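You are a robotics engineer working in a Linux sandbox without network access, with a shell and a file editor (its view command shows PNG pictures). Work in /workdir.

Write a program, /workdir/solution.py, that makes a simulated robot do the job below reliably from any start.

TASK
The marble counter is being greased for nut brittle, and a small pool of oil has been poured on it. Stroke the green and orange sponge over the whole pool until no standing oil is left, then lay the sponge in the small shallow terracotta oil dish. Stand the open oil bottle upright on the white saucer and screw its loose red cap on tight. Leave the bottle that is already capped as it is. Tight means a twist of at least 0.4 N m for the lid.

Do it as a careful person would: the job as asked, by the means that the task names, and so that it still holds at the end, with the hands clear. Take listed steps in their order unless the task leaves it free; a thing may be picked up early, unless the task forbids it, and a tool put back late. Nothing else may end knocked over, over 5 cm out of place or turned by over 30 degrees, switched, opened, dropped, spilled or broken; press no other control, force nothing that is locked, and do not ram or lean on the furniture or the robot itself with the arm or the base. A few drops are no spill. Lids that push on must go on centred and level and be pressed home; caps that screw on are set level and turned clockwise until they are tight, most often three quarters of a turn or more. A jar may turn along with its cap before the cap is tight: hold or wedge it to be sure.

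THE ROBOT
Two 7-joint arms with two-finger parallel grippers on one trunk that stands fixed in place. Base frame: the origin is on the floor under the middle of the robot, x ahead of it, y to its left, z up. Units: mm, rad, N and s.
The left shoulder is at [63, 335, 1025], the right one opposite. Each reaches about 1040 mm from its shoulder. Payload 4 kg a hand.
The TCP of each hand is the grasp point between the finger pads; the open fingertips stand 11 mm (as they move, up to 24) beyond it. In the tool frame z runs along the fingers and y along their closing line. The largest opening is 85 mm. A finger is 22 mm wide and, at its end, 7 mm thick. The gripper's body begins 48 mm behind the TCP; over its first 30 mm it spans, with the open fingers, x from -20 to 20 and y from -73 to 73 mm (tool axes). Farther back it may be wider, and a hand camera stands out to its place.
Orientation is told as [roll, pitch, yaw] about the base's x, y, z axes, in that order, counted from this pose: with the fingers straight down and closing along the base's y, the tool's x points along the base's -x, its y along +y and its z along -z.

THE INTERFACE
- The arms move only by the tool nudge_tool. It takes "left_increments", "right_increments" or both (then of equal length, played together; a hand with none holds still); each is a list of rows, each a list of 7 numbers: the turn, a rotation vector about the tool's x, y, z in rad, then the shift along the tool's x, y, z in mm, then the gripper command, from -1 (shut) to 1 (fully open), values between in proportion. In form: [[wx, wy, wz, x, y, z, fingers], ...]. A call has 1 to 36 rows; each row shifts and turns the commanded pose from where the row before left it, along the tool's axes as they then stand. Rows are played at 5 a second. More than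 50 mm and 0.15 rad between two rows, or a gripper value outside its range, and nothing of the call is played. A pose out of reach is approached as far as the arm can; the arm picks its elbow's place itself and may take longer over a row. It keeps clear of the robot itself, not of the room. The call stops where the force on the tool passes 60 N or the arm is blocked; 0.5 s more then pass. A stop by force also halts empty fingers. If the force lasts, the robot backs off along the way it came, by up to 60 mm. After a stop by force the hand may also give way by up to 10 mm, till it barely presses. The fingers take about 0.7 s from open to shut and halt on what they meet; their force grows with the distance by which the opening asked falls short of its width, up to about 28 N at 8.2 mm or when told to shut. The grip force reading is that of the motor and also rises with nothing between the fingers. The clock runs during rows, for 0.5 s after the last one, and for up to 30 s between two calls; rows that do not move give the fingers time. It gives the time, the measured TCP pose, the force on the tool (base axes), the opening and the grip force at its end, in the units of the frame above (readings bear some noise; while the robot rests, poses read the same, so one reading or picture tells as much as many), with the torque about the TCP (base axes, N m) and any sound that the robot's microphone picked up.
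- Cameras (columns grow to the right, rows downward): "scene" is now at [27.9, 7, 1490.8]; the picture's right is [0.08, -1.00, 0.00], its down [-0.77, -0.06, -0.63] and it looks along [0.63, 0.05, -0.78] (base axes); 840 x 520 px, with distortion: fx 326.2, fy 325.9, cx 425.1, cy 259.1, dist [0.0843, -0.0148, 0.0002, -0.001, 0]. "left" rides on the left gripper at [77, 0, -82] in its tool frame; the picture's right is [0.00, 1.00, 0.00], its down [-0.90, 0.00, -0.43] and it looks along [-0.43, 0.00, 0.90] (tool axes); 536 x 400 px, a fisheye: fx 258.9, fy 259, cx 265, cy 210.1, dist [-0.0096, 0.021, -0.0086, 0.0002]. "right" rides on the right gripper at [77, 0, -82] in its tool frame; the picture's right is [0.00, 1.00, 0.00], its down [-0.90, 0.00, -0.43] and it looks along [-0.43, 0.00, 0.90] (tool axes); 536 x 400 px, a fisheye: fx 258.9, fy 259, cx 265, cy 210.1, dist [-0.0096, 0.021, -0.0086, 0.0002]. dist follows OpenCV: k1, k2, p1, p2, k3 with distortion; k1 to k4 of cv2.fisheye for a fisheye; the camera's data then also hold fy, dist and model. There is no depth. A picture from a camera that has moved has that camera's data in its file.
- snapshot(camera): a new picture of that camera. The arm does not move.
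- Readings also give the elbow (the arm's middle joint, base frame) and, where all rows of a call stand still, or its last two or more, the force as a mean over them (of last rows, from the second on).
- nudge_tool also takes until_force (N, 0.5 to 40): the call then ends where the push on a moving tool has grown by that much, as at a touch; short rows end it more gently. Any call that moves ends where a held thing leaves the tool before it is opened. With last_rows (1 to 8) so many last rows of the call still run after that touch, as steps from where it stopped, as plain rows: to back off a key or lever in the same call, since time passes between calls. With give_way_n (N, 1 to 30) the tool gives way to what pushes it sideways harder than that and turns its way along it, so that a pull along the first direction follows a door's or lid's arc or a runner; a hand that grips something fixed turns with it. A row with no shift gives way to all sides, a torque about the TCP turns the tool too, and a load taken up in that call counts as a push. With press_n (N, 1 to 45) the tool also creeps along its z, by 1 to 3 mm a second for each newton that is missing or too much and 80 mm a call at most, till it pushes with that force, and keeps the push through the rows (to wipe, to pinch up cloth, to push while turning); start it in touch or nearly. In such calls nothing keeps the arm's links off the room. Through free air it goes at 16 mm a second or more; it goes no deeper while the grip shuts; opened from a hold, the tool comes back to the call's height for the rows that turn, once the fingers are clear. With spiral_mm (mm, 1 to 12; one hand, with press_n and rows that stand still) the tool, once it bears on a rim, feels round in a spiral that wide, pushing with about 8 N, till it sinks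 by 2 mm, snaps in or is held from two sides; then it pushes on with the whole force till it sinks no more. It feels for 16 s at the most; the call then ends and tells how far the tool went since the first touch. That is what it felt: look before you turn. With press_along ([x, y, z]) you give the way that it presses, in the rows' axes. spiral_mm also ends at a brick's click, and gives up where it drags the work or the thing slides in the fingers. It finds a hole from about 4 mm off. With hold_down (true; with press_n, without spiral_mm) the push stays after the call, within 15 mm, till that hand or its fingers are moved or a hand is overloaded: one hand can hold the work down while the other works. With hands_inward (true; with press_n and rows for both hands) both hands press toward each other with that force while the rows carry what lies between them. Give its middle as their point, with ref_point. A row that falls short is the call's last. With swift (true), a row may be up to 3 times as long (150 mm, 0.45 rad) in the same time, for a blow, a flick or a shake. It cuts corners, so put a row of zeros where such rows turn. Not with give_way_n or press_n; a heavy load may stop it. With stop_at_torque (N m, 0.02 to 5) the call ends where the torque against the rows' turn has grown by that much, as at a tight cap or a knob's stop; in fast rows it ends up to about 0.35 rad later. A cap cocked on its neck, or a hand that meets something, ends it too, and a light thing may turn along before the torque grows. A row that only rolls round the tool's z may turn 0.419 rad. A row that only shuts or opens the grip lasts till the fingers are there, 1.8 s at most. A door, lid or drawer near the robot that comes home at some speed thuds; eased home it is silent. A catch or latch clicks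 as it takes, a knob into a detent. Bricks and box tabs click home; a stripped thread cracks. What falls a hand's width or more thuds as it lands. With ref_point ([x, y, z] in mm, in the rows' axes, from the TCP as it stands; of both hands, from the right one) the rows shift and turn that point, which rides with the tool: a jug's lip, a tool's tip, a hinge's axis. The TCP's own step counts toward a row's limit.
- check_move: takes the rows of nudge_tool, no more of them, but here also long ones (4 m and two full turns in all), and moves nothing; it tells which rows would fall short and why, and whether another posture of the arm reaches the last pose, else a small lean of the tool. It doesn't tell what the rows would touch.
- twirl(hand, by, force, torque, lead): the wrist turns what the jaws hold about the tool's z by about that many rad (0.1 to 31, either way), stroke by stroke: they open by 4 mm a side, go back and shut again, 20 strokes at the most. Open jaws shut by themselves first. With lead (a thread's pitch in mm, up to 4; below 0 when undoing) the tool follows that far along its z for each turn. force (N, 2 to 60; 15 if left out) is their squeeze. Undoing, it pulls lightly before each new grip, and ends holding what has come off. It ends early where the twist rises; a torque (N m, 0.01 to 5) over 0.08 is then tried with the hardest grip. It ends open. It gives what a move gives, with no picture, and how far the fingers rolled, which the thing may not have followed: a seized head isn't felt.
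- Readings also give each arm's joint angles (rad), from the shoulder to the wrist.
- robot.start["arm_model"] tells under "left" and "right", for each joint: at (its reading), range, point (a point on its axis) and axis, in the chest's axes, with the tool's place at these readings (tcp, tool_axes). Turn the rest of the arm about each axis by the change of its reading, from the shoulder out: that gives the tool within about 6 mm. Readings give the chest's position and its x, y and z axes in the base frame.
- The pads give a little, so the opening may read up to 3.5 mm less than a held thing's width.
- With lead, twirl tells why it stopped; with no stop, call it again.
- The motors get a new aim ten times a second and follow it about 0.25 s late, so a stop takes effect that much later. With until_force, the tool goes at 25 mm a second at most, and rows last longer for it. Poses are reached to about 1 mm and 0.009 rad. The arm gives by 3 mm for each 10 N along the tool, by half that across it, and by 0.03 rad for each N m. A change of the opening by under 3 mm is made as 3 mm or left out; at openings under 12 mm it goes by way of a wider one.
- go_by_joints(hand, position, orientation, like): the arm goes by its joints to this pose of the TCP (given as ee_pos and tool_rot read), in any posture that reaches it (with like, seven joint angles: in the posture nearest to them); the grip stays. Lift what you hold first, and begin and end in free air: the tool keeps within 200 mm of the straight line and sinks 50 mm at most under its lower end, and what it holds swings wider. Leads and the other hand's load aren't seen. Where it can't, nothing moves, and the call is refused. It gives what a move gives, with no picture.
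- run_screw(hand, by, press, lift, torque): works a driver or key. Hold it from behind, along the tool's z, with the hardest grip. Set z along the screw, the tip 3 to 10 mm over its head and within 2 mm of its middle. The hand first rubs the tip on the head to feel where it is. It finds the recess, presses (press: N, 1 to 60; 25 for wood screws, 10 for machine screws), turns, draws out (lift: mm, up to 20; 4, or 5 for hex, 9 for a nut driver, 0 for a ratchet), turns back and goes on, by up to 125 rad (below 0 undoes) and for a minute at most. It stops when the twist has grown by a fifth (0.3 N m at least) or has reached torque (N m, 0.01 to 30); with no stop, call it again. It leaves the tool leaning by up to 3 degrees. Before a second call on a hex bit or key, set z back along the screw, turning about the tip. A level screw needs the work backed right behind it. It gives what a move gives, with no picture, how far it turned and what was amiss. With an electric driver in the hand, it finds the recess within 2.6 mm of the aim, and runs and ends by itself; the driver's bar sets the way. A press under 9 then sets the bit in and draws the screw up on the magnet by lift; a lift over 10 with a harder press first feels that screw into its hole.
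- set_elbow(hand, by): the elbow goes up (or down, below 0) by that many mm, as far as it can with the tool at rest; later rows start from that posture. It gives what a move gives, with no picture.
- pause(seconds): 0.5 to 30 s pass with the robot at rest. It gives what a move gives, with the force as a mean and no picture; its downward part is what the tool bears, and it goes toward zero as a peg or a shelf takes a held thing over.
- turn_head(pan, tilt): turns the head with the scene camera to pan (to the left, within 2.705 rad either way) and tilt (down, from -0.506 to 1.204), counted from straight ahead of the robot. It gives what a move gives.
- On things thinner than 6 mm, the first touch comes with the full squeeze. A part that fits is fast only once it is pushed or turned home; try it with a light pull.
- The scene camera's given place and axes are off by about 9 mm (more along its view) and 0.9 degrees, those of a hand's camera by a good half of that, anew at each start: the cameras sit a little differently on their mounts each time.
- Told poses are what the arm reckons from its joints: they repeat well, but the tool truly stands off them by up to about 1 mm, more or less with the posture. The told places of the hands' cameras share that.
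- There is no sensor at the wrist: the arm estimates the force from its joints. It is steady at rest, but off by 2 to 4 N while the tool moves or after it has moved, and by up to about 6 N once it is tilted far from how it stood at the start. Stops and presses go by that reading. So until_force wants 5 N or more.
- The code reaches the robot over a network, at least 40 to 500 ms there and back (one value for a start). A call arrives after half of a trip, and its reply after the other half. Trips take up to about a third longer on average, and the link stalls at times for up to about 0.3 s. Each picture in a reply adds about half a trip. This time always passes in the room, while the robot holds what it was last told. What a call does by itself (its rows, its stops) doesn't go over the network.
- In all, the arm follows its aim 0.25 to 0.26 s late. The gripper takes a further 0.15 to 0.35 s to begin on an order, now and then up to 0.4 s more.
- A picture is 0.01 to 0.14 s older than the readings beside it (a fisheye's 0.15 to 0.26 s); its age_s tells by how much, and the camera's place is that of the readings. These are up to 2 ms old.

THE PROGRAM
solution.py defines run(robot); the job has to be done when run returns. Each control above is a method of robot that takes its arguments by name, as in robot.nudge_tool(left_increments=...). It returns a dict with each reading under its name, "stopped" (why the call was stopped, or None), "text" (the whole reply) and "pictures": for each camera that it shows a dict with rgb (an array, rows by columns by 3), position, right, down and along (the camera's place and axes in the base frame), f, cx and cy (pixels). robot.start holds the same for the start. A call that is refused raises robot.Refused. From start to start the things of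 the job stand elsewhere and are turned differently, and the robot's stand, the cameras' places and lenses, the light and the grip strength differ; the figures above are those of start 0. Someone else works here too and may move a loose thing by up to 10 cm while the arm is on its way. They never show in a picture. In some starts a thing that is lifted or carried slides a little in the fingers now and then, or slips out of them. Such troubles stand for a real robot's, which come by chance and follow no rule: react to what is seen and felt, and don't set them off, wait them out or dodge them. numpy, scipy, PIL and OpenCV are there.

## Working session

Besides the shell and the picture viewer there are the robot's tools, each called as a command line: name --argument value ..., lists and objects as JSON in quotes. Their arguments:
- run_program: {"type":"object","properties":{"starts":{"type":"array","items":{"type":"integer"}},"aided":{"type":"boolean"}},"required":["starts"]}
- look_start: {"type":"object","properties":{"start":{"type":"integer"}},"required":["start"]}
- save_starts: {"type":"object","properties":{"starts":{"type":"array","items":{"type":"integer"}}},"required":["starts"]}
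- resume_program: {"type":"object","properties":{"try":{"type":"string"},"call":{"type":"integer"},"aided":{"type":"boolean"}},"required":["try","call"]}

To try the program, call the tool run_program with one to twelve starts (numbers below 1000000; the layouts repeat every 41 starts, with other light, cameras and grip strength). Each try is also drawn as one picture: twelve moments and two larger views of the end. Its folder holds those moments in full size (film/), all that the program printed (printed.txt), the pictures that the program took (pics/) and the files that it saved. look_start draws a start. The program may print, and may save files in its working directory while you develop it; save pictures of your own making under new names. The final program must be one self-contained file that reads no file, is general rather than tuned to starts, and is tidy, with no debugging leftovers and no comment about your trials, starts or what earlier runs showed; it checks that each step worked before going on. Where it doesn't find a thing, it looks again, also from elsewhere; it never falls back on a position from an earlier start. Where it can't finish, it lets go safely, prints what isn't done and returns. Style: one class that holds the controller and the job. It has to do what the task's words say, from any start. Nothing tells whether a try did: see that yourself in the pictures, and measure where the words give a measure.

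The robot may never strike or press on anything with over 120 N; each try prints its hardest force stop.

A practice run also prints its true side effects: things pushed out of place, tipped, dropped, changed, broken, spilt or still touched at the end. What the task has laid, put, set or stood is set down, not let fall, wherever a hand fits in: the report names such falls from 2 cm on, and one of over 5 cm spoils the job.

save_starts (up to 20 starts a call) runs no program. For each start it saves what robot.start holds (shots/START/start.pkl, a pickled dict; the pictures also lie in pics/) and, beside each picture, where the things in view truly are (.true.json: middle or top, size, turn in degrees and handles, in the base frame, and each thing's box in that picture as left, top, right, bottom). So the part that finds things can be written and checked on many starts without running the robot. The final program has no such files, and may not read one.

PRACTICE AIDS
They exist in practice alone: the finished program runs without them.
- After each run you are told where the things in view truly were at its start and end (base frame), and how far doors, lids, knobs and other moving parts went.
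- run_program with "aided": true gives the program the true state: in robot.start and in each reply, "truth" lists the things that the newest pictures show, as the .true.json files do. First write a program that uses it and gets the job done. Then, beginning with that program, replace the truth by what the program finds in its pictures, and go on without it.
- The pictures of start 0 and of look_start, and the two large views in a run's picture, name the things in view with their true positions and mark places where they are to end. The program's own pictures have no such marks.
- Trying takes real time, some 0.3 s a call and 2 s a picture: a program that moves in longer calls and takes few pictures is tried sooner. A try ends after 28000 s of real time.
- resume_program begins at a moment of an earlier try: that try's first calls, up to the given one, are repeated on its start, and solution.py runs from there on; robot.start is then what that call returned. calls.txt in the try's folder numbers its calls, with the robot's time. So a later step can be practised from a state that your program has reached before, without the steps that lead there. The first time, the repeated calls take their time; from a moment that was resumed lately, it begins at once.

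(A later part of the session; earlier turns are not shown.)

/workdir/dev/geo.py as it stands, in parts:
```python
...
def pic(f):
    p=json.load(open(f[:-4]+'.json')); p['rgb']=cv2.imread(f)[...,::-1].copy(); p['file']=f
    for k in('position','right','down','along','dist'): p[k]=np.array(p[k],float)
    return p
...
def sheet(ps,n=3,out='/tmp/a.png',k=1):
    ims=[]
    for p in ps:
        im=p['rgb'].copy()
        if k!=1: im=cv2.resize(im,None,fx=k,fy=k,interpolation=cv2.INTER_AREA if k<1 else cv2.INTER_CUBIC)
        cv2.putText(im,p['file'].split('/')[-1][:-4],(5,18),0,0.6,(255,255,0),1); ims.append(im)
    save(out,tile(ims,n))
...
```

run_program --starts '[0,1]' --aided true

```text
start 0: the program ran to its end; ended at 520 s after 302 calls; force stops 0; side effects: none; picture: runs/015_start0/film.png
truly, at the start (base frame, mm): polishing pad middle [575.0, -4.0, 946.0]; board oil dish middle [671.0, 143.0, 941.0], turned 88.0 degrees; oil bottle middle [753.0, 29.0, 1029.0], turned -67.0 degrees; saucer middle [415.0, -45.0, 938.0], turned -90.0 degrees; hob front left knob middle [490.0, 260.0, 950.0], turned to 0.0 degrees (shut 0.0, open 160.0); curtain ring middle [332.0, 221.0, 870.0], slid to 0.0 (shut 0.0, open 160.0); curtain ring middle [332.0, 312.0, 870.0], slid to 0.0 (shut 0.0, open 241.0); hob back left knob middle [610.0, 260.0, 950.0], turned to 0.0 degrees (shut 0.0, open 160.0); curtain ring middle [332.0, 444.0, 870.0], slid to 0.0 (shut 0.0, open 321.0)
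truly, at the end (base frame, mm): polishing pad middle [670.0, 142.0, 968.0]; board oil dish middle [671.0, 143.0, 941.0], turned 88.0 degrees; oil bottle middle [416.0, -48.0, 1034.0], turned -38.0 degrees; saucer middle [415.0, -45.0, 938.0], turned -90.0 degrees; hob front left knob middle [490.0, 260.0, 950.0], turned to 0.0 degrees (shut 0.0, open 160.0); curtain ring middle [332.0, 444.0, 870.0], slid to 0.0 (shut 0.0, open 321.0); curtain ring middle [332.0, 312.0, 870.0], slid to 0.0 (shut 0.0, open 241.0); curtain ring middle [332.0, 221.0, 870.0], slid to 0.0 (shut 0.0, open 160.0); curtain ring middle [332.0, 548.0, 870.0], slid to 0.0 (shut 0.0, open 401.0); hob back left knob middle [610.0, 260.0, 950.0], turned to 0.0 degrees (shut 0.0, open 160.0)
truly, parts that move: hob front left knob turns from 0 (shut) to 160 (open) degrees: 0 at the start, 0 to 0 on the way, 0 at the end; curtain ring slides from 0 (shut) to 160 (open) mm: 0 at the start, 0 to 0 on the way, 0 at the end; curtain ring slides from 0 (shut) to 241 (open) mm: 0 at the start, 0 to 0 on the way, 0 at the end; hob back left knob turns from 0 (shut) to 160 (open) degrees: 0 at the start, 0 to 0 on the way, 0 at the end; curtain ring slides from 0 (shut) to 321 (open) mm: 0 at the start, 0 to 0 on the way, 0 at the end; curtain ring slides from 0 (shut) to 401 (open) mm: 0 at the start, 0 to 0 on the way, 0 at the end; hob back right knob turns from 0 (shut) to 160 (open) degrees: 0 at the start, 0 to 0 on the way, 0 at the end; hob front right knob turns from 0 (shut) to 160 (open) degrees: 0 at the start, 0 to 0 on the way, 0 at the end

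start 1: the program ran to its end; ended at 788 s after 581 calls; force stops 0; side effects: none; picture: runs/015_start1/film.png
truly, at the start (base frame, mm): polishing pad middle [423.0, -107.0, 946.0]; board oil dish middle [599.0, -5.0, 941.0], turned -112.0 degrees; oil bottle middle [830.0, 12.0, 1029.0], turned 178.0 degrees; saucer middle [287.0, -145.0, 938.0], turned -79.0 degrees; hob front left knob middle [390.0, 160.0, 950.0], turned to 0.0 degrees (shut 0.0, open 160.0); hob back left knob middle [510.0, 160.0, 950.0], turned to 0.0 degrees (shut 0.0, open 160.0); curtain ring middle [232.0, 121.0, 870.0], slid to 0.0 (shut 0.0, open 160.0); curtain ring middle [232.0, 212.0, 870.0], slid to 0.0 (shut 0.0, open 241.0); hob back right knob middle [630.0, 160.0, 950.0], turned to 0.0 degrees (shut 0.0, open 160.0); lid middle [620.0, -150.0, 938.0], turned -90.0 degrees; lid middle [737.0, 36.0, 1123.0], turned -80.0 degrees; curtain ring middle [232.0, 344.0, 870.0], slid to 0.0 (shut 0.0, open 321.0)
truly, at the end (base frame, mm): polishing pad middle [598.0, -6.0, 968.0]; board oil dish middle [599.0, -5.0, 941.0], turned -112.0 degrees; oil bottle middle [287.0, -147.0, 1034.0], turned -72.0 degrees; saucer middle [287.0, -145.0, 938.0], turned -79.0 degrees; curtain ring middle [232.0, -15.0, 870.0], slid to 0.0 (shut 0.0, open 80.0); curtain ring middle [232.0, 121.0, 870.0], slid to 0.0 (shut 0.0, open 160.0); hob front left knob middle [390.0, 160.0, 950.0], turned to 0.0 degrees (shut 0.0, open 160.0); curtain ring middle [232.0, 212.0, 870.0], slid to 0.0 (shut 0.0, open 241.0)
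truly, parts that move: hob front left knob turns from 0 (shut) to 160 (open) degrees: 0 at the start, 0 to 0 on the way, 0 at the end; hob back left knob turns from 0 (shut) to 160 (open) degrees: 0 at the start, 0 to 0 on the way, 0 at the end; curtain ring slides from 0 (shut) to 160 (open) mm: 0 at the start, 0 to 0 on the way, 0 at the end; curtain ring slides from 0 (shut) to 241 (open) mm: 0 at the start, 0 to 0 on the way, 0 at the end; hob back right knob turns from 0 (shut) to 160 (open) degrees: 0 at the start, 0 to 0 on the way, 0 at the end; curtain ring slides from 0 (shut) to 321 (open) mm: 0 at the start, 0 to 0 on the way, 0 at the end; curtain ring slides from 0 (shut) to 401 (open) mm: 0 at the start, 0 to 0 on the way, 0 at the end; curtain ring slides from 0 (shut) to 481 (open) mm: 0 at the start, 0 to 0 on the way, 0 at the end
```

```bash
cd /workdir; cat > dev/t.sh <<'E'
#!/bin/bash
# t.sh RUNDIR [from-line] [width]
sed -e 's/, / /g' -e 's/ *$//' -e 's/  */ /g' -e 's/the force on the tool changed by as much as was asked.*\[\[/touch [[/' /workdir/runs/$1/printed.txt | tail -n +${2:-21} | cut -c1-${3:-170}
E
chmod +x dev/t.sh; dev/t.sh 015_start0 43 | head -70; echo; dev/t.sh 015_start1 | head -100
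```

```text
[92 t164] find saucer ['r'] [414.3 -46.9] err [-0.7 -1.9] score [0.71]
[96 t170] stopped: row 10 (left hand): touch [[-0.8 -1.0 3.6]]
[96 t170] put_down bottle True [0.4 0.4 0.1]
[97 t171] grip left 54.0 -> 54.5 F 0.0 [ 414.7 -46.5 1117.2]
[100 t175] find bottle ['l'] [414.4 -49.5] err [-1.6 -1.5] score [0.75]
[102 t181] plan bottle right [ 414.4 -49.5 1001. ] [90. 80.] 144
[103 t183] grip right 85.0 -> 85.1 F 0.0 [ 329.4 -398.5 1239.5]
[107 t190] find bottle ['l'] None err None score [0.03]
[112 t198] find bottle ['s'] [416.9 -49.9] err [ 0.9 -1.9] score [0.96]
[112 t198] plan bottle right [ 416.9 -49.9 1001. ] [90. 80.] 144
[113 t200] grip right 85.0 -> 85.1 F 0.1 [ 330.1 -400.1 1239.6]
[117 t207] find bottle ['l'] None err None score [0.03]
[122 t215] find bottle ['s'] [416.9 -49.8] err [ 0.9 -1.8] score [0.95]
[122 t215] plan bottle right [ 416.9 -49.8 1001. ] [90. 80.] 144
[123 t217] grip right 85.0 -> 85.1 F 0.1 [ 329.5 -400.2 1240.5]
[127 t224] find bottle ['l'] None err None score [0.03]
[132 t232] find bottle ['s'] [416.9 -49.9] err [ 0.9 -1.9] score [0.96]
[132 t232] plan bottle right [ 416.9 -49.9 1001. ] [90. 80.] 144
[133 t234] grip right 85.0 -> 85.1 F 0.0 [ 329.8 -399.3 1241.6]
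[137 t241] find bottle ['l'] None err None score [0.03]
[142 t249] find bottle ['s'] [416.9 -49.8] err [ 0.9 -1.8] score [0.98]
[142 t249] plan bottle right [ 416.9 -49.8 1001. ] [90. 80.] 144
[143 t251] grip right 85.0 -> 85.1 F 0.0 [ 330.3 -400.6 1240. ]
[147 t258] find bottle ['l'] None err None score [0.03]
[152 t266] find bottle ['s'] [416.9 -49.9] err [ 0.9 -1.9] score [0.97]
While screwing the cap on: the bottle doesn't stay in its place.
[152 t266] plan bottle right [ 416.9 -49.9 1001. ] [90. 80.] 144
[153 t268] grip right 85.0 -> 85.1 F 0.0 [ 330.8 -400.2 1240.5]
[157 t275] find bottle ['l'] None err None score [0.03]
[162 t283] find bottle ['s'] [416.9 -49.8] err [ 0.9 -1.8] score [0.98]
[162 t283] plan bottle right [ 416.9 -49.8 1001. ] [90. 80.] 144
[163 t285] grip right 85.0 -> 85.1 F 0.1 [ 327.3 -398.9 1239.4]
[167 t292] find bottle ['l'] None err None score [0.03]
[172 t300] find bottle ['s'] [417. -49.8] err [ 1. -1.8] score [0.95]
[172 t300] plan bottle right [ 417. -49.8 1001. ] [90. 80.] 144
[173 t302] grip right 85.0 -> 85.1 F 0.2 [ 328.6 -399.2 1240.9]
[177 t309] find bottle ['l'] None err None score [0.03]
[182 t317] find bottle ['s'] [417. -49.8] err [ 1. -1.8] score [0.96]
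[182 t317] plan bottle right [ 417. -49.8 1001. ] [90. 80.] 144
[183 t319] grip right 85.0 -> 85.1 F 0.1 [ 329.8 -400.3 1239.4]
[187 t326] find bottle ['l'] None err None score [0.03]
[192 t334] find bottle ['s'] [416.9 -49.8] err [ 0.9 -1.8] score [0.98]
[192 t334] plan bottle right [ 416.9 -49.8 1001. ] [90. 80.] 144
[193 t335] grip right 85.0 -> 85.1 F 0.2 [ 331.4 -400. 1240.9]
[197 t343] find bottle ['l'] None err None score [0.03]
[202 t351] find bottle ['s'] [417. -49.9] err [ 1. -1.9] score [0.96]
While screwing the cap on: the bottle doesn't stay in its place.
[202 t351] plan bottle right [ 417. -49.9 1001. ] [90. 80.] 144
[203 t352] grip right 85.0 -> 85.1 F 0.1 [ 329.7 -398.3 1241.7]
[207 t360] find bottle ['l'] None err None score [0.03]
[212 t368] find bottle ['s'] [416.8 -49.9] err [ 0.8 -1.9] score [0.96]
[212 t368] plan bottle right [ 416.8 -49.9 1001. ] [90. 80.] 144
[213 t369] grip right 85.0 -> 85.1 F 0.1 [ 331. -400.6 1239.7]
[217 t376] find bottle ['l'] None err None score [0.02]
[222 t385] find bottle ['s'] [416.8 -49.9] err [ 0.8 -1.9] score [0.96]
[222 t385] plan bottle right [ 416.8 -49.9 1001. ] [90. 80.] 144
[223 t386] grip right 85.0 -> 85.1 F 0.0 [ 331. -400.7 1240. ]
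[227 t393] find bottle ['l'] None err None score [0.03]
[232 t401] find bottle ['s'] [417. -49.7] err [ 1. -1.7] score [0.97]
[232 t401] plan bottle right [ 417. -49.7 1001. ] [90. 80.] 144
[233 t403] grip right 85.0 -> 85.1 F 0.1 [ 331.1 -400.1 1240. ]
[237 t410] find bottle ['l'] None err None score [0.02]
[242 t418] find bottle ['s'] [417. -49.8] err [ 1. -1.8] score [0.97]
[242 t418] plan bottle right [ 417. -49.8 1001. ] [90. 80.] 144
[243 t420] grip right 85.0 -> 85.1 F 0.1 [ 330.5 -399.4 1240.6]
[247 t427] find bottle ['l'] None err None score [0.03]
[252 t435] find bottle ['s'] [416.8 -50. ] err [ 0.8 -2. ] score [0.96]
While screwing the cap on: the bottle doesn't stay in its place.
[252 t435] plan bottle right [ 416.8 -50. 1001. ] [90. 80.] 144
[253 t437] grip right 85.0 -> 85.1 F 0.1 [ 329.1 -400. 1240.2]

[40 t71] grip left 85.0 -> 85.1 F 0.1 [ 329.7 399.7 1239.8]
[43 t77] find sponge ['l'] [ 422.5 -107.1 1.4] err [-0.5 -0.1] score [5.11]
[46 t80] find sponge ['l'] [ 422.2 -106.5 1.4] err [-0.8 0.5] score [5.54]
[49 t84] grip left 44.0 -> 46.0 F 7.0 [ 422.9 -104.3 965.3]
[50 t85] INHAND sponge [-0.1 -0.5 22.8 0. ] at [422.0 -108.0 952.0]
[52 t86] sponge ahead 2.0
[59 t106] sponge ahead 2.0
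[61 t107] oil cells 0
[64 t112] sponge ahead 2.0
[66 t113] find dish ['l'] [597.6 -5.5] err [-1.4 -0.5] score [1.01]
[69 t117] sponge ahead 2.0
[71 t118] sponge ahead 2.0
[73 t122] INHAND sponge [ 1.2 0.1 17.6 0. ] at [599.0 -6.0 965.0]
[73 t122] stopped: row 12 (left hand): touch [[0.2 0.5 3.2]]
[73 t122] put_down sponge True [ 1.1 -0.3 -2.7]
[74 t124] grip left 85.0 -> 85.1 F 0.0 [593.8 -5. 980.2]
[77 t127] plan bottle left [ 829.6 12.8 1112. ] [-30. 51.] 155
[78 t132] grip left 54.0 -> 54.3 F 0.2 [ 577.3 -2.4 1078.8]
[81 t137] find bottle ['l'] [829.8 10.9] err [-0.2 -1.1] score [0.95]
[84 t140] find bottle ['l'] [830.9 10.1] err [ 0.9 -1.9] score [1.09]
[87 t144] grip left 0.0 -> 26.2 F 34.4 [ 831.6 10.4 1111.6]
[88 t145] INHAND bottle [-65.6 0.4 49.5 0. ] at [829.0 11.0 1041.0]
[93 t159] find saucer ['r'] [ 285.8 -146.9] err [-1.2 -1.9] score [0.66]
[97 t164] stopped: row 11 (left hand): touch [[2.9 1.7 1.0]]
[97 t164] put_down bottle True [-0.1 0.1 0.6]
[98 t166] grip left 54.0 -> 54.3 F 0.0 [ 285.6 -146.7 1117.6]
[101 t169] find bottle ['l'] None err None score [0.2]
While standing the bottle on the saucer: the bottle isn't upright in the saucer's middle.
[102 t171] grip left 85.0 -> 85.1 F 0.0 [ 207.7 -146.6 1180.3]
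[104 t174] grip right 85.0 -> 85.1 F 0.1 [ 274. -310.3 1062. ]
[107 t179] plan bottle left [ 285.8 -146.9 1117. ] [-90. 66.] 186
[108 t184] grip left 54.0 -> 54.3 F 0.1 [ 187.4 -119.3 1203.6]
[111 t186] find bottle ['l'] None err None score [0.19]
[115 t189] find bottle ['s'] None err None score [0.07]
[118 t191] find bottle ['l'] None err None score [0.2]
[122 t197] find bottle ['r'] None err None score [0.2]
[126 t203] find bottle ['l'] None err None score [0.2]
[130 t208] find bottle ['r'] None err None score [0.0]
[134 t213] find bottle ['l'] None err None score [0.18]
[138 t217] find bottle ['r'] None err None score [0.0]
[142 t223] find bottle ['l'] None err None score [0.0]
[146 t233] find bottle ['r'] None err None score [0.0]
While standing the bottle on the saucer: the bottle is nowhere to be seen.
[147 t237] plan bottle right [ 285.8 -146.9 1117. ] [-5. 54.] 186
[148 t241] grip right 54.0 -> 54.3 F 0.1 [ 329.9 -400. 1241.3]
[151 t245] find bottle ['r'] None err None score [0.39]
[155 t250] find bottle ['s'] [ 283.7 -146.5] err [0.7 1.5] score [0.61]
[155 t250] plan bottle left [ 283.7 -146.5 1117. ] [-90. 66.] 186
[156 t255] grip left 54.0 -> 54.3 F 0.1 [ 327.1 397.3 1241.3]
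[159 t260] find bottle ['l'] [ 283. -147.6] err [-0. 0.4] score [1.15]
[162 t263] find bottle ['l'] [ 282.3 -147.8] err [-0.7 0.2] score [1.06]
[165 t267] grip left 0.0 -> 25.8 F 33.6 [ 282.3 -148.6 1117.5]
[166 t268] INHAND bottle [-76.6 -0. 34. 0. ] at [283.0 -147.0 1045.0]
[170 t280] find saucer ['r'] [ 286. -147.4] err [-1. -2.4] score [0.72]
[175 t290] put_down bottle False [-1.6 -0.9 28. ]
While standing the bottle on the saucer: the saucer isn't under the bottle.
[178 t298] stopped: row 9 (left hand): touch [[-1.1 1.3 0.3]]
[178 t298] put_down bottle True [ 0.8 -0.2 0. ]
[179 t300] grip left 54.0 -> 54.0 F 0.0 [ 282.1 -148.9 1117.5]
[181 t304] grip right 85.0 -> 85.1 F 0.0 [ 271.1 -310.5 1062. ]
[184 t313] plan bottle left [ 282.3 -147.8 1117. ] [-90. 66.] 186
[185 t318] grip left 54.0 -> 54.0 F 0.0 [ 329.2 400. 1238.1]
[188 t323] find bottle ['l'] [ 282.9 -147. ] err [-0.1 0. ] score [0.87]
[191 t325] find bottle ['l'] [ 282.4 -147.1] err [-0.6 -0.1] score [0.93]
[194 t329] grip left 0.0 -> 25.5 F 33.9 [ 282. -146.3 1117.5]
[199 t343] find saucer ['r'] [ 285.9 -147. ] err [-1.1 -2. ] score [0.68]
[203 t348] stopped: row 10 (left hand): touch [[2.0 2.6 2.7]]
[203 t348] put_down bottle True [-0. -0.4 0.6]
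[204 t349] grip left 54.0 -> 54.0 F 0.0 [ 285.9 -147.4 1117.6]
[207 t354] find bottle ['l'] [ 286.3 -149.2] err [-0.7 -2.2] score [0.74]
[209 t357] plan bottle left [ 286.3 -149.2 1001. ] [-30. 80.] 124
[210 t359] grip left 85.0 -> 85.1 F 0.1 [ 208.9 -118.7 1159. ]
[214 t363] find bottle ['r'] None err None score [0.19]
[219 t368] find bottle ['s'] None err None score [0.43]
[222 t370] find bottle ['l'] None err None score [0.45]
[226 t375] find bottle ['r'] [ 284.7 -149.5] err [-2.3 -2.5] score [0.8]
[227 t378] plan bottle left [ 284.7 -149.5 1001. ] [-30. 80.] 124
[228 t380] grip left 85.0 -> 85.1 F 0.1 [ 208.8 -118.8 1159. ]
[232 t384] find bottle ['r'] None err None score [0.22]
[237 t388] find bottle ['s'] None err None score [0.39]
[240 t390] find bottle ['l'] None err None score [0.42]
[244 t396] find bottle ['r'] [ 284.2 -149.5] err [-2.8 -2.5] score [0.82]
[245 t399] plan bottle left [ 284.2 -149.5 1001. ] [-30. 80.] 124
[246 t400] grip left 85.0 -> 85.1 F 0.1 [ 208.8 -118.8 1159. ]
[250 t404] find bottle ['r'] None err None score [0.22]
[255 t410] find bottle ['s'] None err None score [0.35]
[258 t412] find bottle ['l'] None err None score [0.42]
[262 t417] find bottle ['r'] [ 284.7 -149.9] err [-2.3 -2.9] score [0.88]
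[263 t421] plan bottle left [ 284.7 -149.9 1001. ] [-30. 80.] 124
[264 t422] grip left 85.0 -> 85.1 F 0.1 [ 208.8 -118.8 1159.1]
[268 t427] find bottle ['r'] None err None score [0.21]
[273 t433] find bottle ['s'] None err None score [0.41]
[276 t435] find bottle ['l'] None err None score [0.43]
[280 t440] find bottle ['r'] [ 284.6 -149.5] err [-2.4 -2.5] score [0.83]
[281 t444] plan bottle left [ 284.6 -149.5 1001. ] [-30. 80.] 124
[282 t445] grip left 85.0 -> 85.1 F 0.1 [ 208.8 -118.8 1159.1]
[286 t449] find bottle ['r'] None err None score [0.22]
[291 t454] find bottle ['s'] None err None score [0.36]
[294 t456] find bottle ['l'] None err None score [0.43]
[298 t461] find bottle ['r'] [ 284.8 -149.6] err [-2.2 -2.6] score [0.81]
```

```bash
cd /workdir/runs; for r in 013_start0 014_start0 015_start0 015_start1; do echo $r $(ls $r/pics/*.png | wc -l); ls -l --time-style=+%T $r | awk '{print $6,$7}' | tr '\n' ' '; echo; ls -l --time-style=+%T $r/pics/*.png | awk '{print $6}' | sed -n '1p;4p;10p;20p;30p;40p;60p;80p;$p' | tr '\n' ' '; echo; done; head -12 015_start0/calls.txt | cut -c1-150; uptime; ls 015_start0/pics | sed -n '40,70p' | grep png | tr '\n' ' '; ls 015_start1/pics | sed -n '40,75p' | grep png | tr '\n' ' '
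```

```text
013_start0 62
  00:00:00 calls.txt 08:13:13 film 00:00:00 film.png 08:12:21 pics 08:12:44 printed.txt 07:39:39 solution.py 
00:00:00 00:00:00 00:00:00 00:00:00 00:00:00 00:00:00 00:00:00 00:00:00 
014_start0 69
  00:00:00 calls.txt 08:44:05 film 00:00:00 film.png 08:43:41 pics 08:43:41 printed.txt 08:20:56 solution.py 
00:00:00 00:00:00 00:00:00 00:00:00 00:00:00 00:00:00 00:00:00 00:00:00 
015_start0 69
  00:00:00 calls.txt 09:19:15 film 00:00:00 film.png 09:18:22 pics 09:18:22 printed.txt 08:49:40 solution.py 
00:00:00 00:00:00 00:00:00 00:00:00 00:00:00 00:00:00 00:00:00 00:00:00 
015_start1 130
  00:00:00 calls.txt 11:05:14 film 00:00:00 film.png 11:01:39 pics 11:02:25 printed.txt 08:49:54 solution.py 
00:00:00 00:00:00 00:00:00 00:00:00 00:00:00 00:00:00 00:00:00 00:00:00 00:00:00 
1 4.2 s nudge_tool
2 8.4 s nudge_tool
3 9.6 s turn_head
4 10.7 s pause
5 10.8 s snapshot
6 13.6 s nudge_tool
7 14.7 s pause
8 14.8 s snapshot
9 17.1 s nudge_tool
10 19.8 s nudge_tool
11 20.9 s pause
12 21.0 s snapshot
 11:07:54 up  6:03,  0 users,  load average: 0.00, 0.00, 0.00
081_left.png 083_left.png 087_left.png 089_left.png 096_left.png 101_left.png 104_left.png 114_right.png 116_left.png 123_left.png 132_left.png 137_scene.png 142_left.png 148_scene.png 153_left.png 159_scene.png 079_left.png 081_left.png 085_left.png 087_left.png 094_left.png 099_left.png 103_left.png 113_right.png 115_left.png 122_left.png 134_left.png 138_scene.png 141_left.png 145_right.png 150_left.png 154_right.png 159_left.png 163_right.png 
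```

```bash
cd /workdir/dev; cat > /tmp/t.py <<'E'
import sys; sys.path.insert(0,'/workdir/dev')
from geo import *
fs=['015_start0/pics/096_left','015_start0/pics/114_right','015_start0/pics/116_left','015_start0/pics/123_left','015_start0/pics/132_left','015_start1/pics/113_right','015_start1/pics/115_left','015_start1/pics/122_left','015_start1/pics/134_left']
ps=[pic(f'/workdir/runs/{f}.png') for f in fs]
for p in ps: print(p['file'][14:],p['position'].round(),p['along'].round(2)); p['rgb']=(255*(p['rgb']/255.)**0.75).astype(np.uint8)
sheet(ps,n=3)
E
python3 /tmp/t.py; sed -n '100,135p' ../runs/015_start1/calls.txt | tr '\n' ';'; grep -n "" ../runs/015_start1/calls.txt | sed -n '205,232p' | tr '\n' ';'
```

```text
015_start0/pics/096_left.png [ 684.  158. 1179.] [-0.11 -0.13 -0.99]
015_start0/pics/114_right.png [ 398. -243. 1169.] [ 0.05  0.56 -0.82]
015_start0/pics/116_left.png [ 373.  -47. 1250.] [ 0.65 -0.   -0.76]
015_start0/pics/123_left.png [ 281.  -47. 1262.] [ 0.64  0.   -0.77]
015_start0/pics/132_left.png [ 401.  102. 1302.] [ 0.05 -0.56 -0.82]
015_start1/pics/113_right.png [ 271. -342. 1168.] [ 0.05  0.57 -0.82]
015_start1/pics/115_left.png [ 275. -147. 1262.] [ 0.43  0.   -0.9 ]
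015_start1/pics/122_left.png [ 192. -146. 1291.] [ 0.44 -0.   -0.9 ]
015_start1/pics/134_left.png [ 175. -119. 1314.] [ 0.41 -0.02 -0.91]
100 168.9 s pause;101 169.0 s snapshot;102 170.7 s nudge_tool;103 172.5 s nudge_tool;104 173.6 s nudge_tool;105 176.0 s nudge_tool;106 176.9 s nudge_tool;107 179.1 s nudge_tool;108 183.7 s nudge_tool;109 184.4 s nudge_tool;110 185.5 s pause;111 185.5 s snapshot;112 186.4 s nudge_tool;113 187.6 s nudge_tool;114 188.6 s pause;115 188.7 s snapshot;116 189.6 s nudge_tool;117 190.6 s pause;118 190.7 s snapshot;119 191.5 s nudge_tool;120 195.5 s nudge_tool;121 196.6 s pause;122 196.7 s snapshot;123 201.0 s nudge_tool;124 201.8 s nudge_tool;125 202.8 s pause;126 202.9 s snapshot;127 203.7 s nudge_tool;128 206.7 s nudge_tool;129 207.7 s pause;130 207.8 s snapshot;131 210.8 s nudge_tool;132 211.6 s nudge_tool;133 212.7 s pause;134 212.7 s snapshot;135 213.6 s nudge_tool;205:205 352.6 s nudge_tool;206:206 353.7 s pause;207:207 353.8 s snapshot;208:208 354.9 s nudge_tool;209:209 357.1 s nudge_tool;210:210 359.0 s nudge_tool;211:211 359.8 s nudge_tool;212:212 361.9 s nudge_tool;213:213 363.0 s pause;214:214 363.1 s snapshot;215:215 363.9 s nudge_tool;216:216 364.7 s nudge_tool;217:217 367.0 s nudge_tool;218:218 368.1 s pause;219:219 368.2 s snapshot;220:220 369.1 s nudge_tool;221:221 370.1 s pause;222:222 370.2 s snapshot;223:223 371.1 s nudge_tool;224:224 374.1 s nudge_tool;225:225 375.2 s pause;226:226 375.3 s snapshot;227:227 378.4 s nudge_tool;228:228 379.5 s nudge_tool;229:229 380.3 s nudge_tool;230:230 382.4 s nudge_tool;231:231 383.5 s pause;232:232 383.6 s snapshot;
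```

View /tmp/a.png

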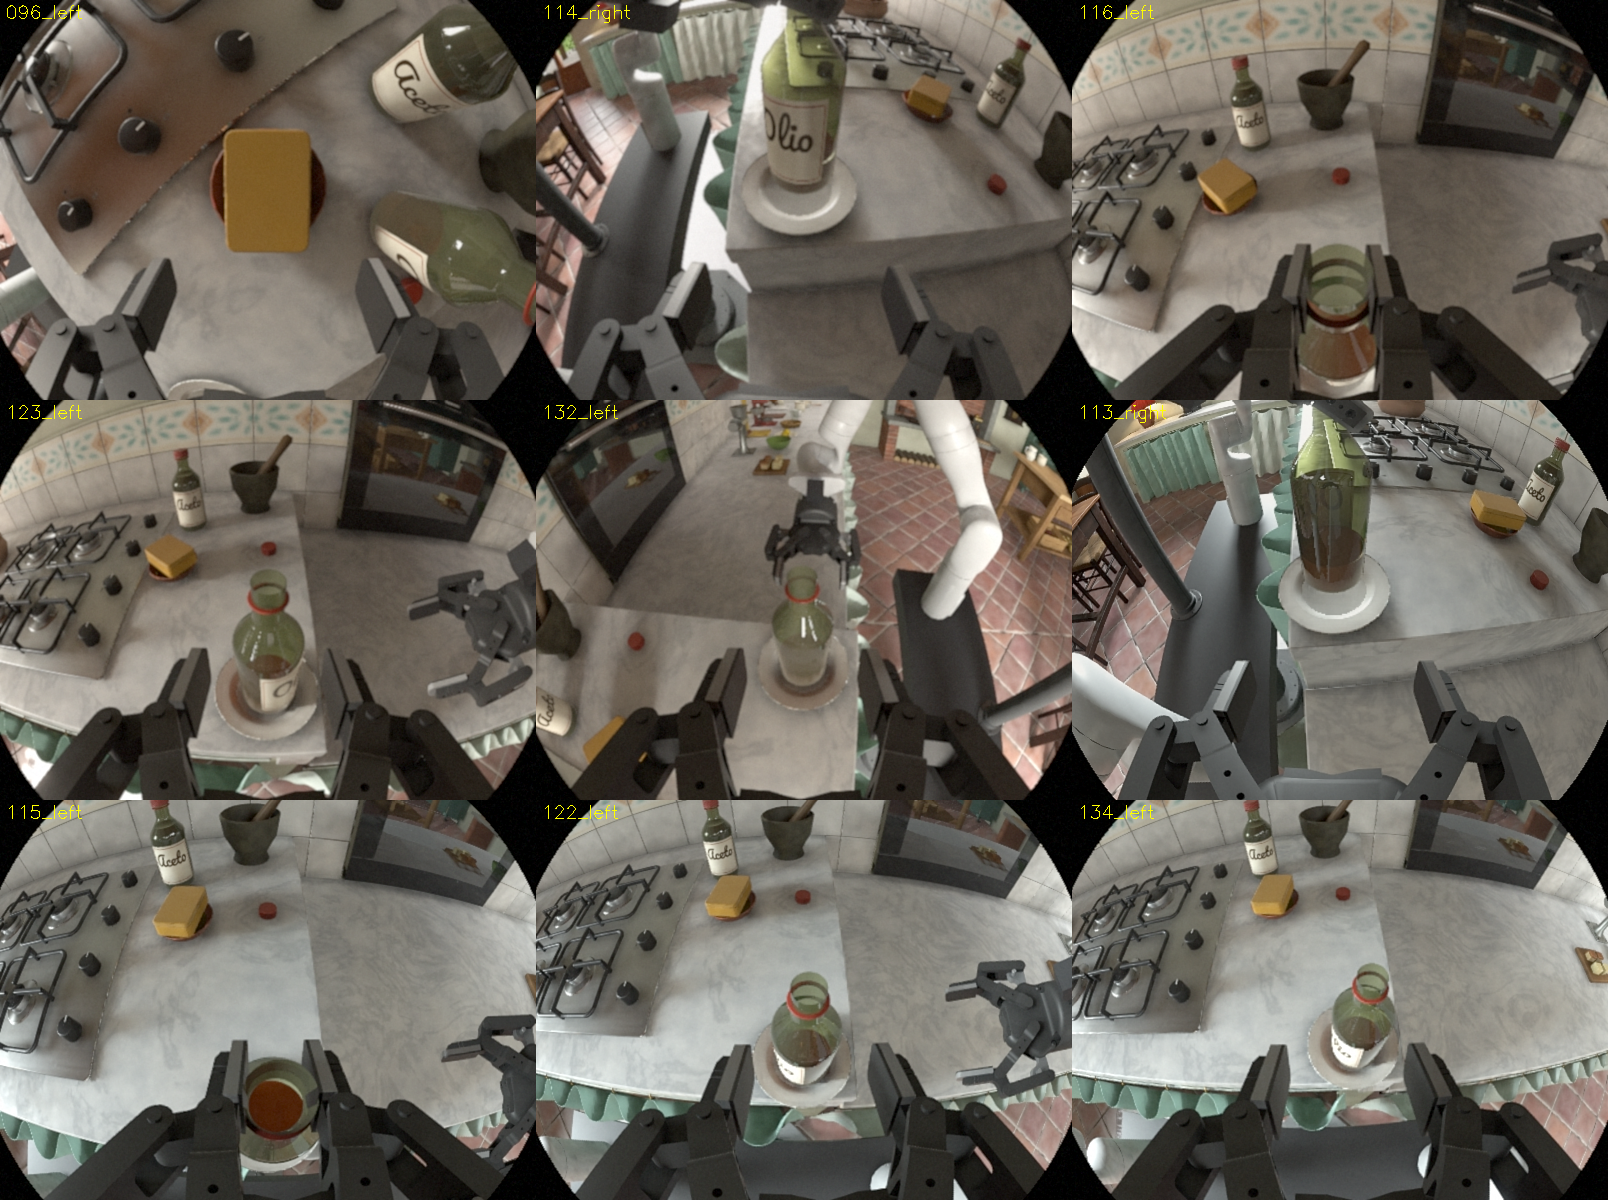

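```bash
cd /workdir/dev; ls -la; wc -l p*.py dbg.py; cat p1_head.py
```

```text
total 140
drwxr-xr-x 3 agent agent  4096 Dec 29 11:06 .
drwxr-xr-x 8 agent agent  4096 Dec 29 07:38 ..
drwxr-xr-x 2 agent agent  4096 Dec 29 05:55 __pycache__
-rw-r--r-- 1 agent agent  3638 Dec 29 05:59 calib.py
-rw-r--r-- 1 agent agent  2276 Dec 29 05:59 calib2.py
-rw-r--r-- 1 agent agent  1729 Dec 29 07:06 col.py
-rw-r--r-- 1 agent agent  1902 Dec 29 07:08 collect.py
-rw-r--r-- 1 agent agent  3806 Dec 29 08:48 dbg.py
-rw-r--r-- 1 agent agent  2074 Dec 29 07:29 ev.py
-rw-r--r-- 1 agent agent  2253 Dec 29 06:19 geo.py
-rw-r--r-- 1 agent agent  3953 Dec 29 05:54 lib.py
-rw-r--r-- 1 agent agent  1341 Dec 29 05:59 m1.py
-rw-r--r-- 1 agent agent   155 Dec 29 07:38 mk.sh
-rw-r--r-- 1 agent agent  4256 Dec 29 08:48 mock.py
-rw-r--r-- 1 agent agent   738 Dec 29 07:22 off.py
-rw-r--r-- 1 agent agent  2225 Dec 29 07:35 p1_head.py
-rw-r--r-- 1 agent agent 13253 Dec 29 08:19 p2_arm.py
-rw-r--r-- 1 agent agent  8467 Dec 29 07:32 p3_cam.py
-rw-r--r-- 1 agent agent  8092 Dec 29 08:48 p4_find.py
-rw-r--r-- 1 agent agent 24531 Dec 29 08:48 p5_job.py
-rw-r--r-- 1 agent agent   608 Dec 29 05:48 show.py
-rwxr-xr-x 1 agent agent   238 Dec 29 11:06 t.sh
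-rwxr-xr-x 1 agent agent   241 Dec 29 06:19 tail.sh
   57 p1_head.py
  246 p2_arm.py
  143 p3_cam.py
  134 p4_find.py
  455 p5_job.py
   75 dbg.py
 1110 total
"""Wipe up the pool of oil, lay the sponge in the dish, stand the bottle on the saucer and cap it.

Lengths are in mm and angles in rad. A hand's pose is (x, y, z, heading, lean): the fingers lean
from straight down toward the heading, close along a level line, and the camera is on top.
"""
from itertools import combinations

import cv2
import numpy as np
from scipy.optimize import least_squares
from scipy.spatial.transform import Rotation

rad = np.radians


class OilJob:
    """The controller of the two arms and their cameras, and the job that it does with them."""

    COUNTER = 930.0
    SPONGE = np.array([90.0, 60.0, 32.0])
    DISH_RADIUS, DISH_HEIGHT = 52.0, 22.0
    SAUCER_RADIUS, SAUCER_HEIGHT, SAUCER_FLOOR = 68.0, 17.0, 5.0
    CAP_RADIUS, CAP_HEIGHT = 16.0, 16.0
    BOTTLE_RADIUS, BOTTLE_HEIGHT = 34.0, 198.0
    RING_RADIUS, RING_HEIGHT = 14.5, 181.0
    MORTAR_RADIUS, MORTAR_HEIGHT = 62.0, 116.0
    PESTLE_REACH, PESTLE_HEIGHT = 90.0, 189.0
    PITCH = 3.3
    STROKE, TIGHT = 1.7, 0.65

    # For each thing that is carried: how high over its foot it is held, how far beyond the TCP,
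    # and the opening of the fingers on the way to it and in the grip.
    GRIP_HEIGHT = {"sponge": 22.0, "bottle": 182.0, "cap": 9.0}
    GRIP_DEPTH = {"sponge": 11.0, "bottle": 0.0, "cap": 17.0}
    READY = {"sponge": 85.0, "bottle": 54.0, "cap": 58.0}
    SHUT = {"sponge": 44.0, "bottle": 0.0, "cap": 0.0}

    OPEN = 85.0
    BLOCKED = 1e5
    WRIST_TO_TCP = 310.0
    UPPER_ARM, FOREARM = 421.0, 314.0
    SIDE = {"left": 1.0, "right": -1.0}

    def __init__(self, robot):
        self.robot = robot
        self.state = dict(robot.start)
        chest = np.array(robot.start["chest position"])
        self.shoulder = {hand: chest + robot.start["arm_model"][hand]["point"][1] for hand in self.SIDE}
        self.opening = {hand: self.OPEN for hand in self.SIDE}
        self.heading = {hand: -side * np.pi for hand, side in self.SIDE.items()}
        self.held = {hand: None for hand in self.SIDE}
        self.mount = {camera: np.zeros(6) for camera in ("left", "right", "scene")}
        self.at = {}
        self.floor = {}
        self.middle = np.array([520.0, -20.0])
        self.taken_from = None
```

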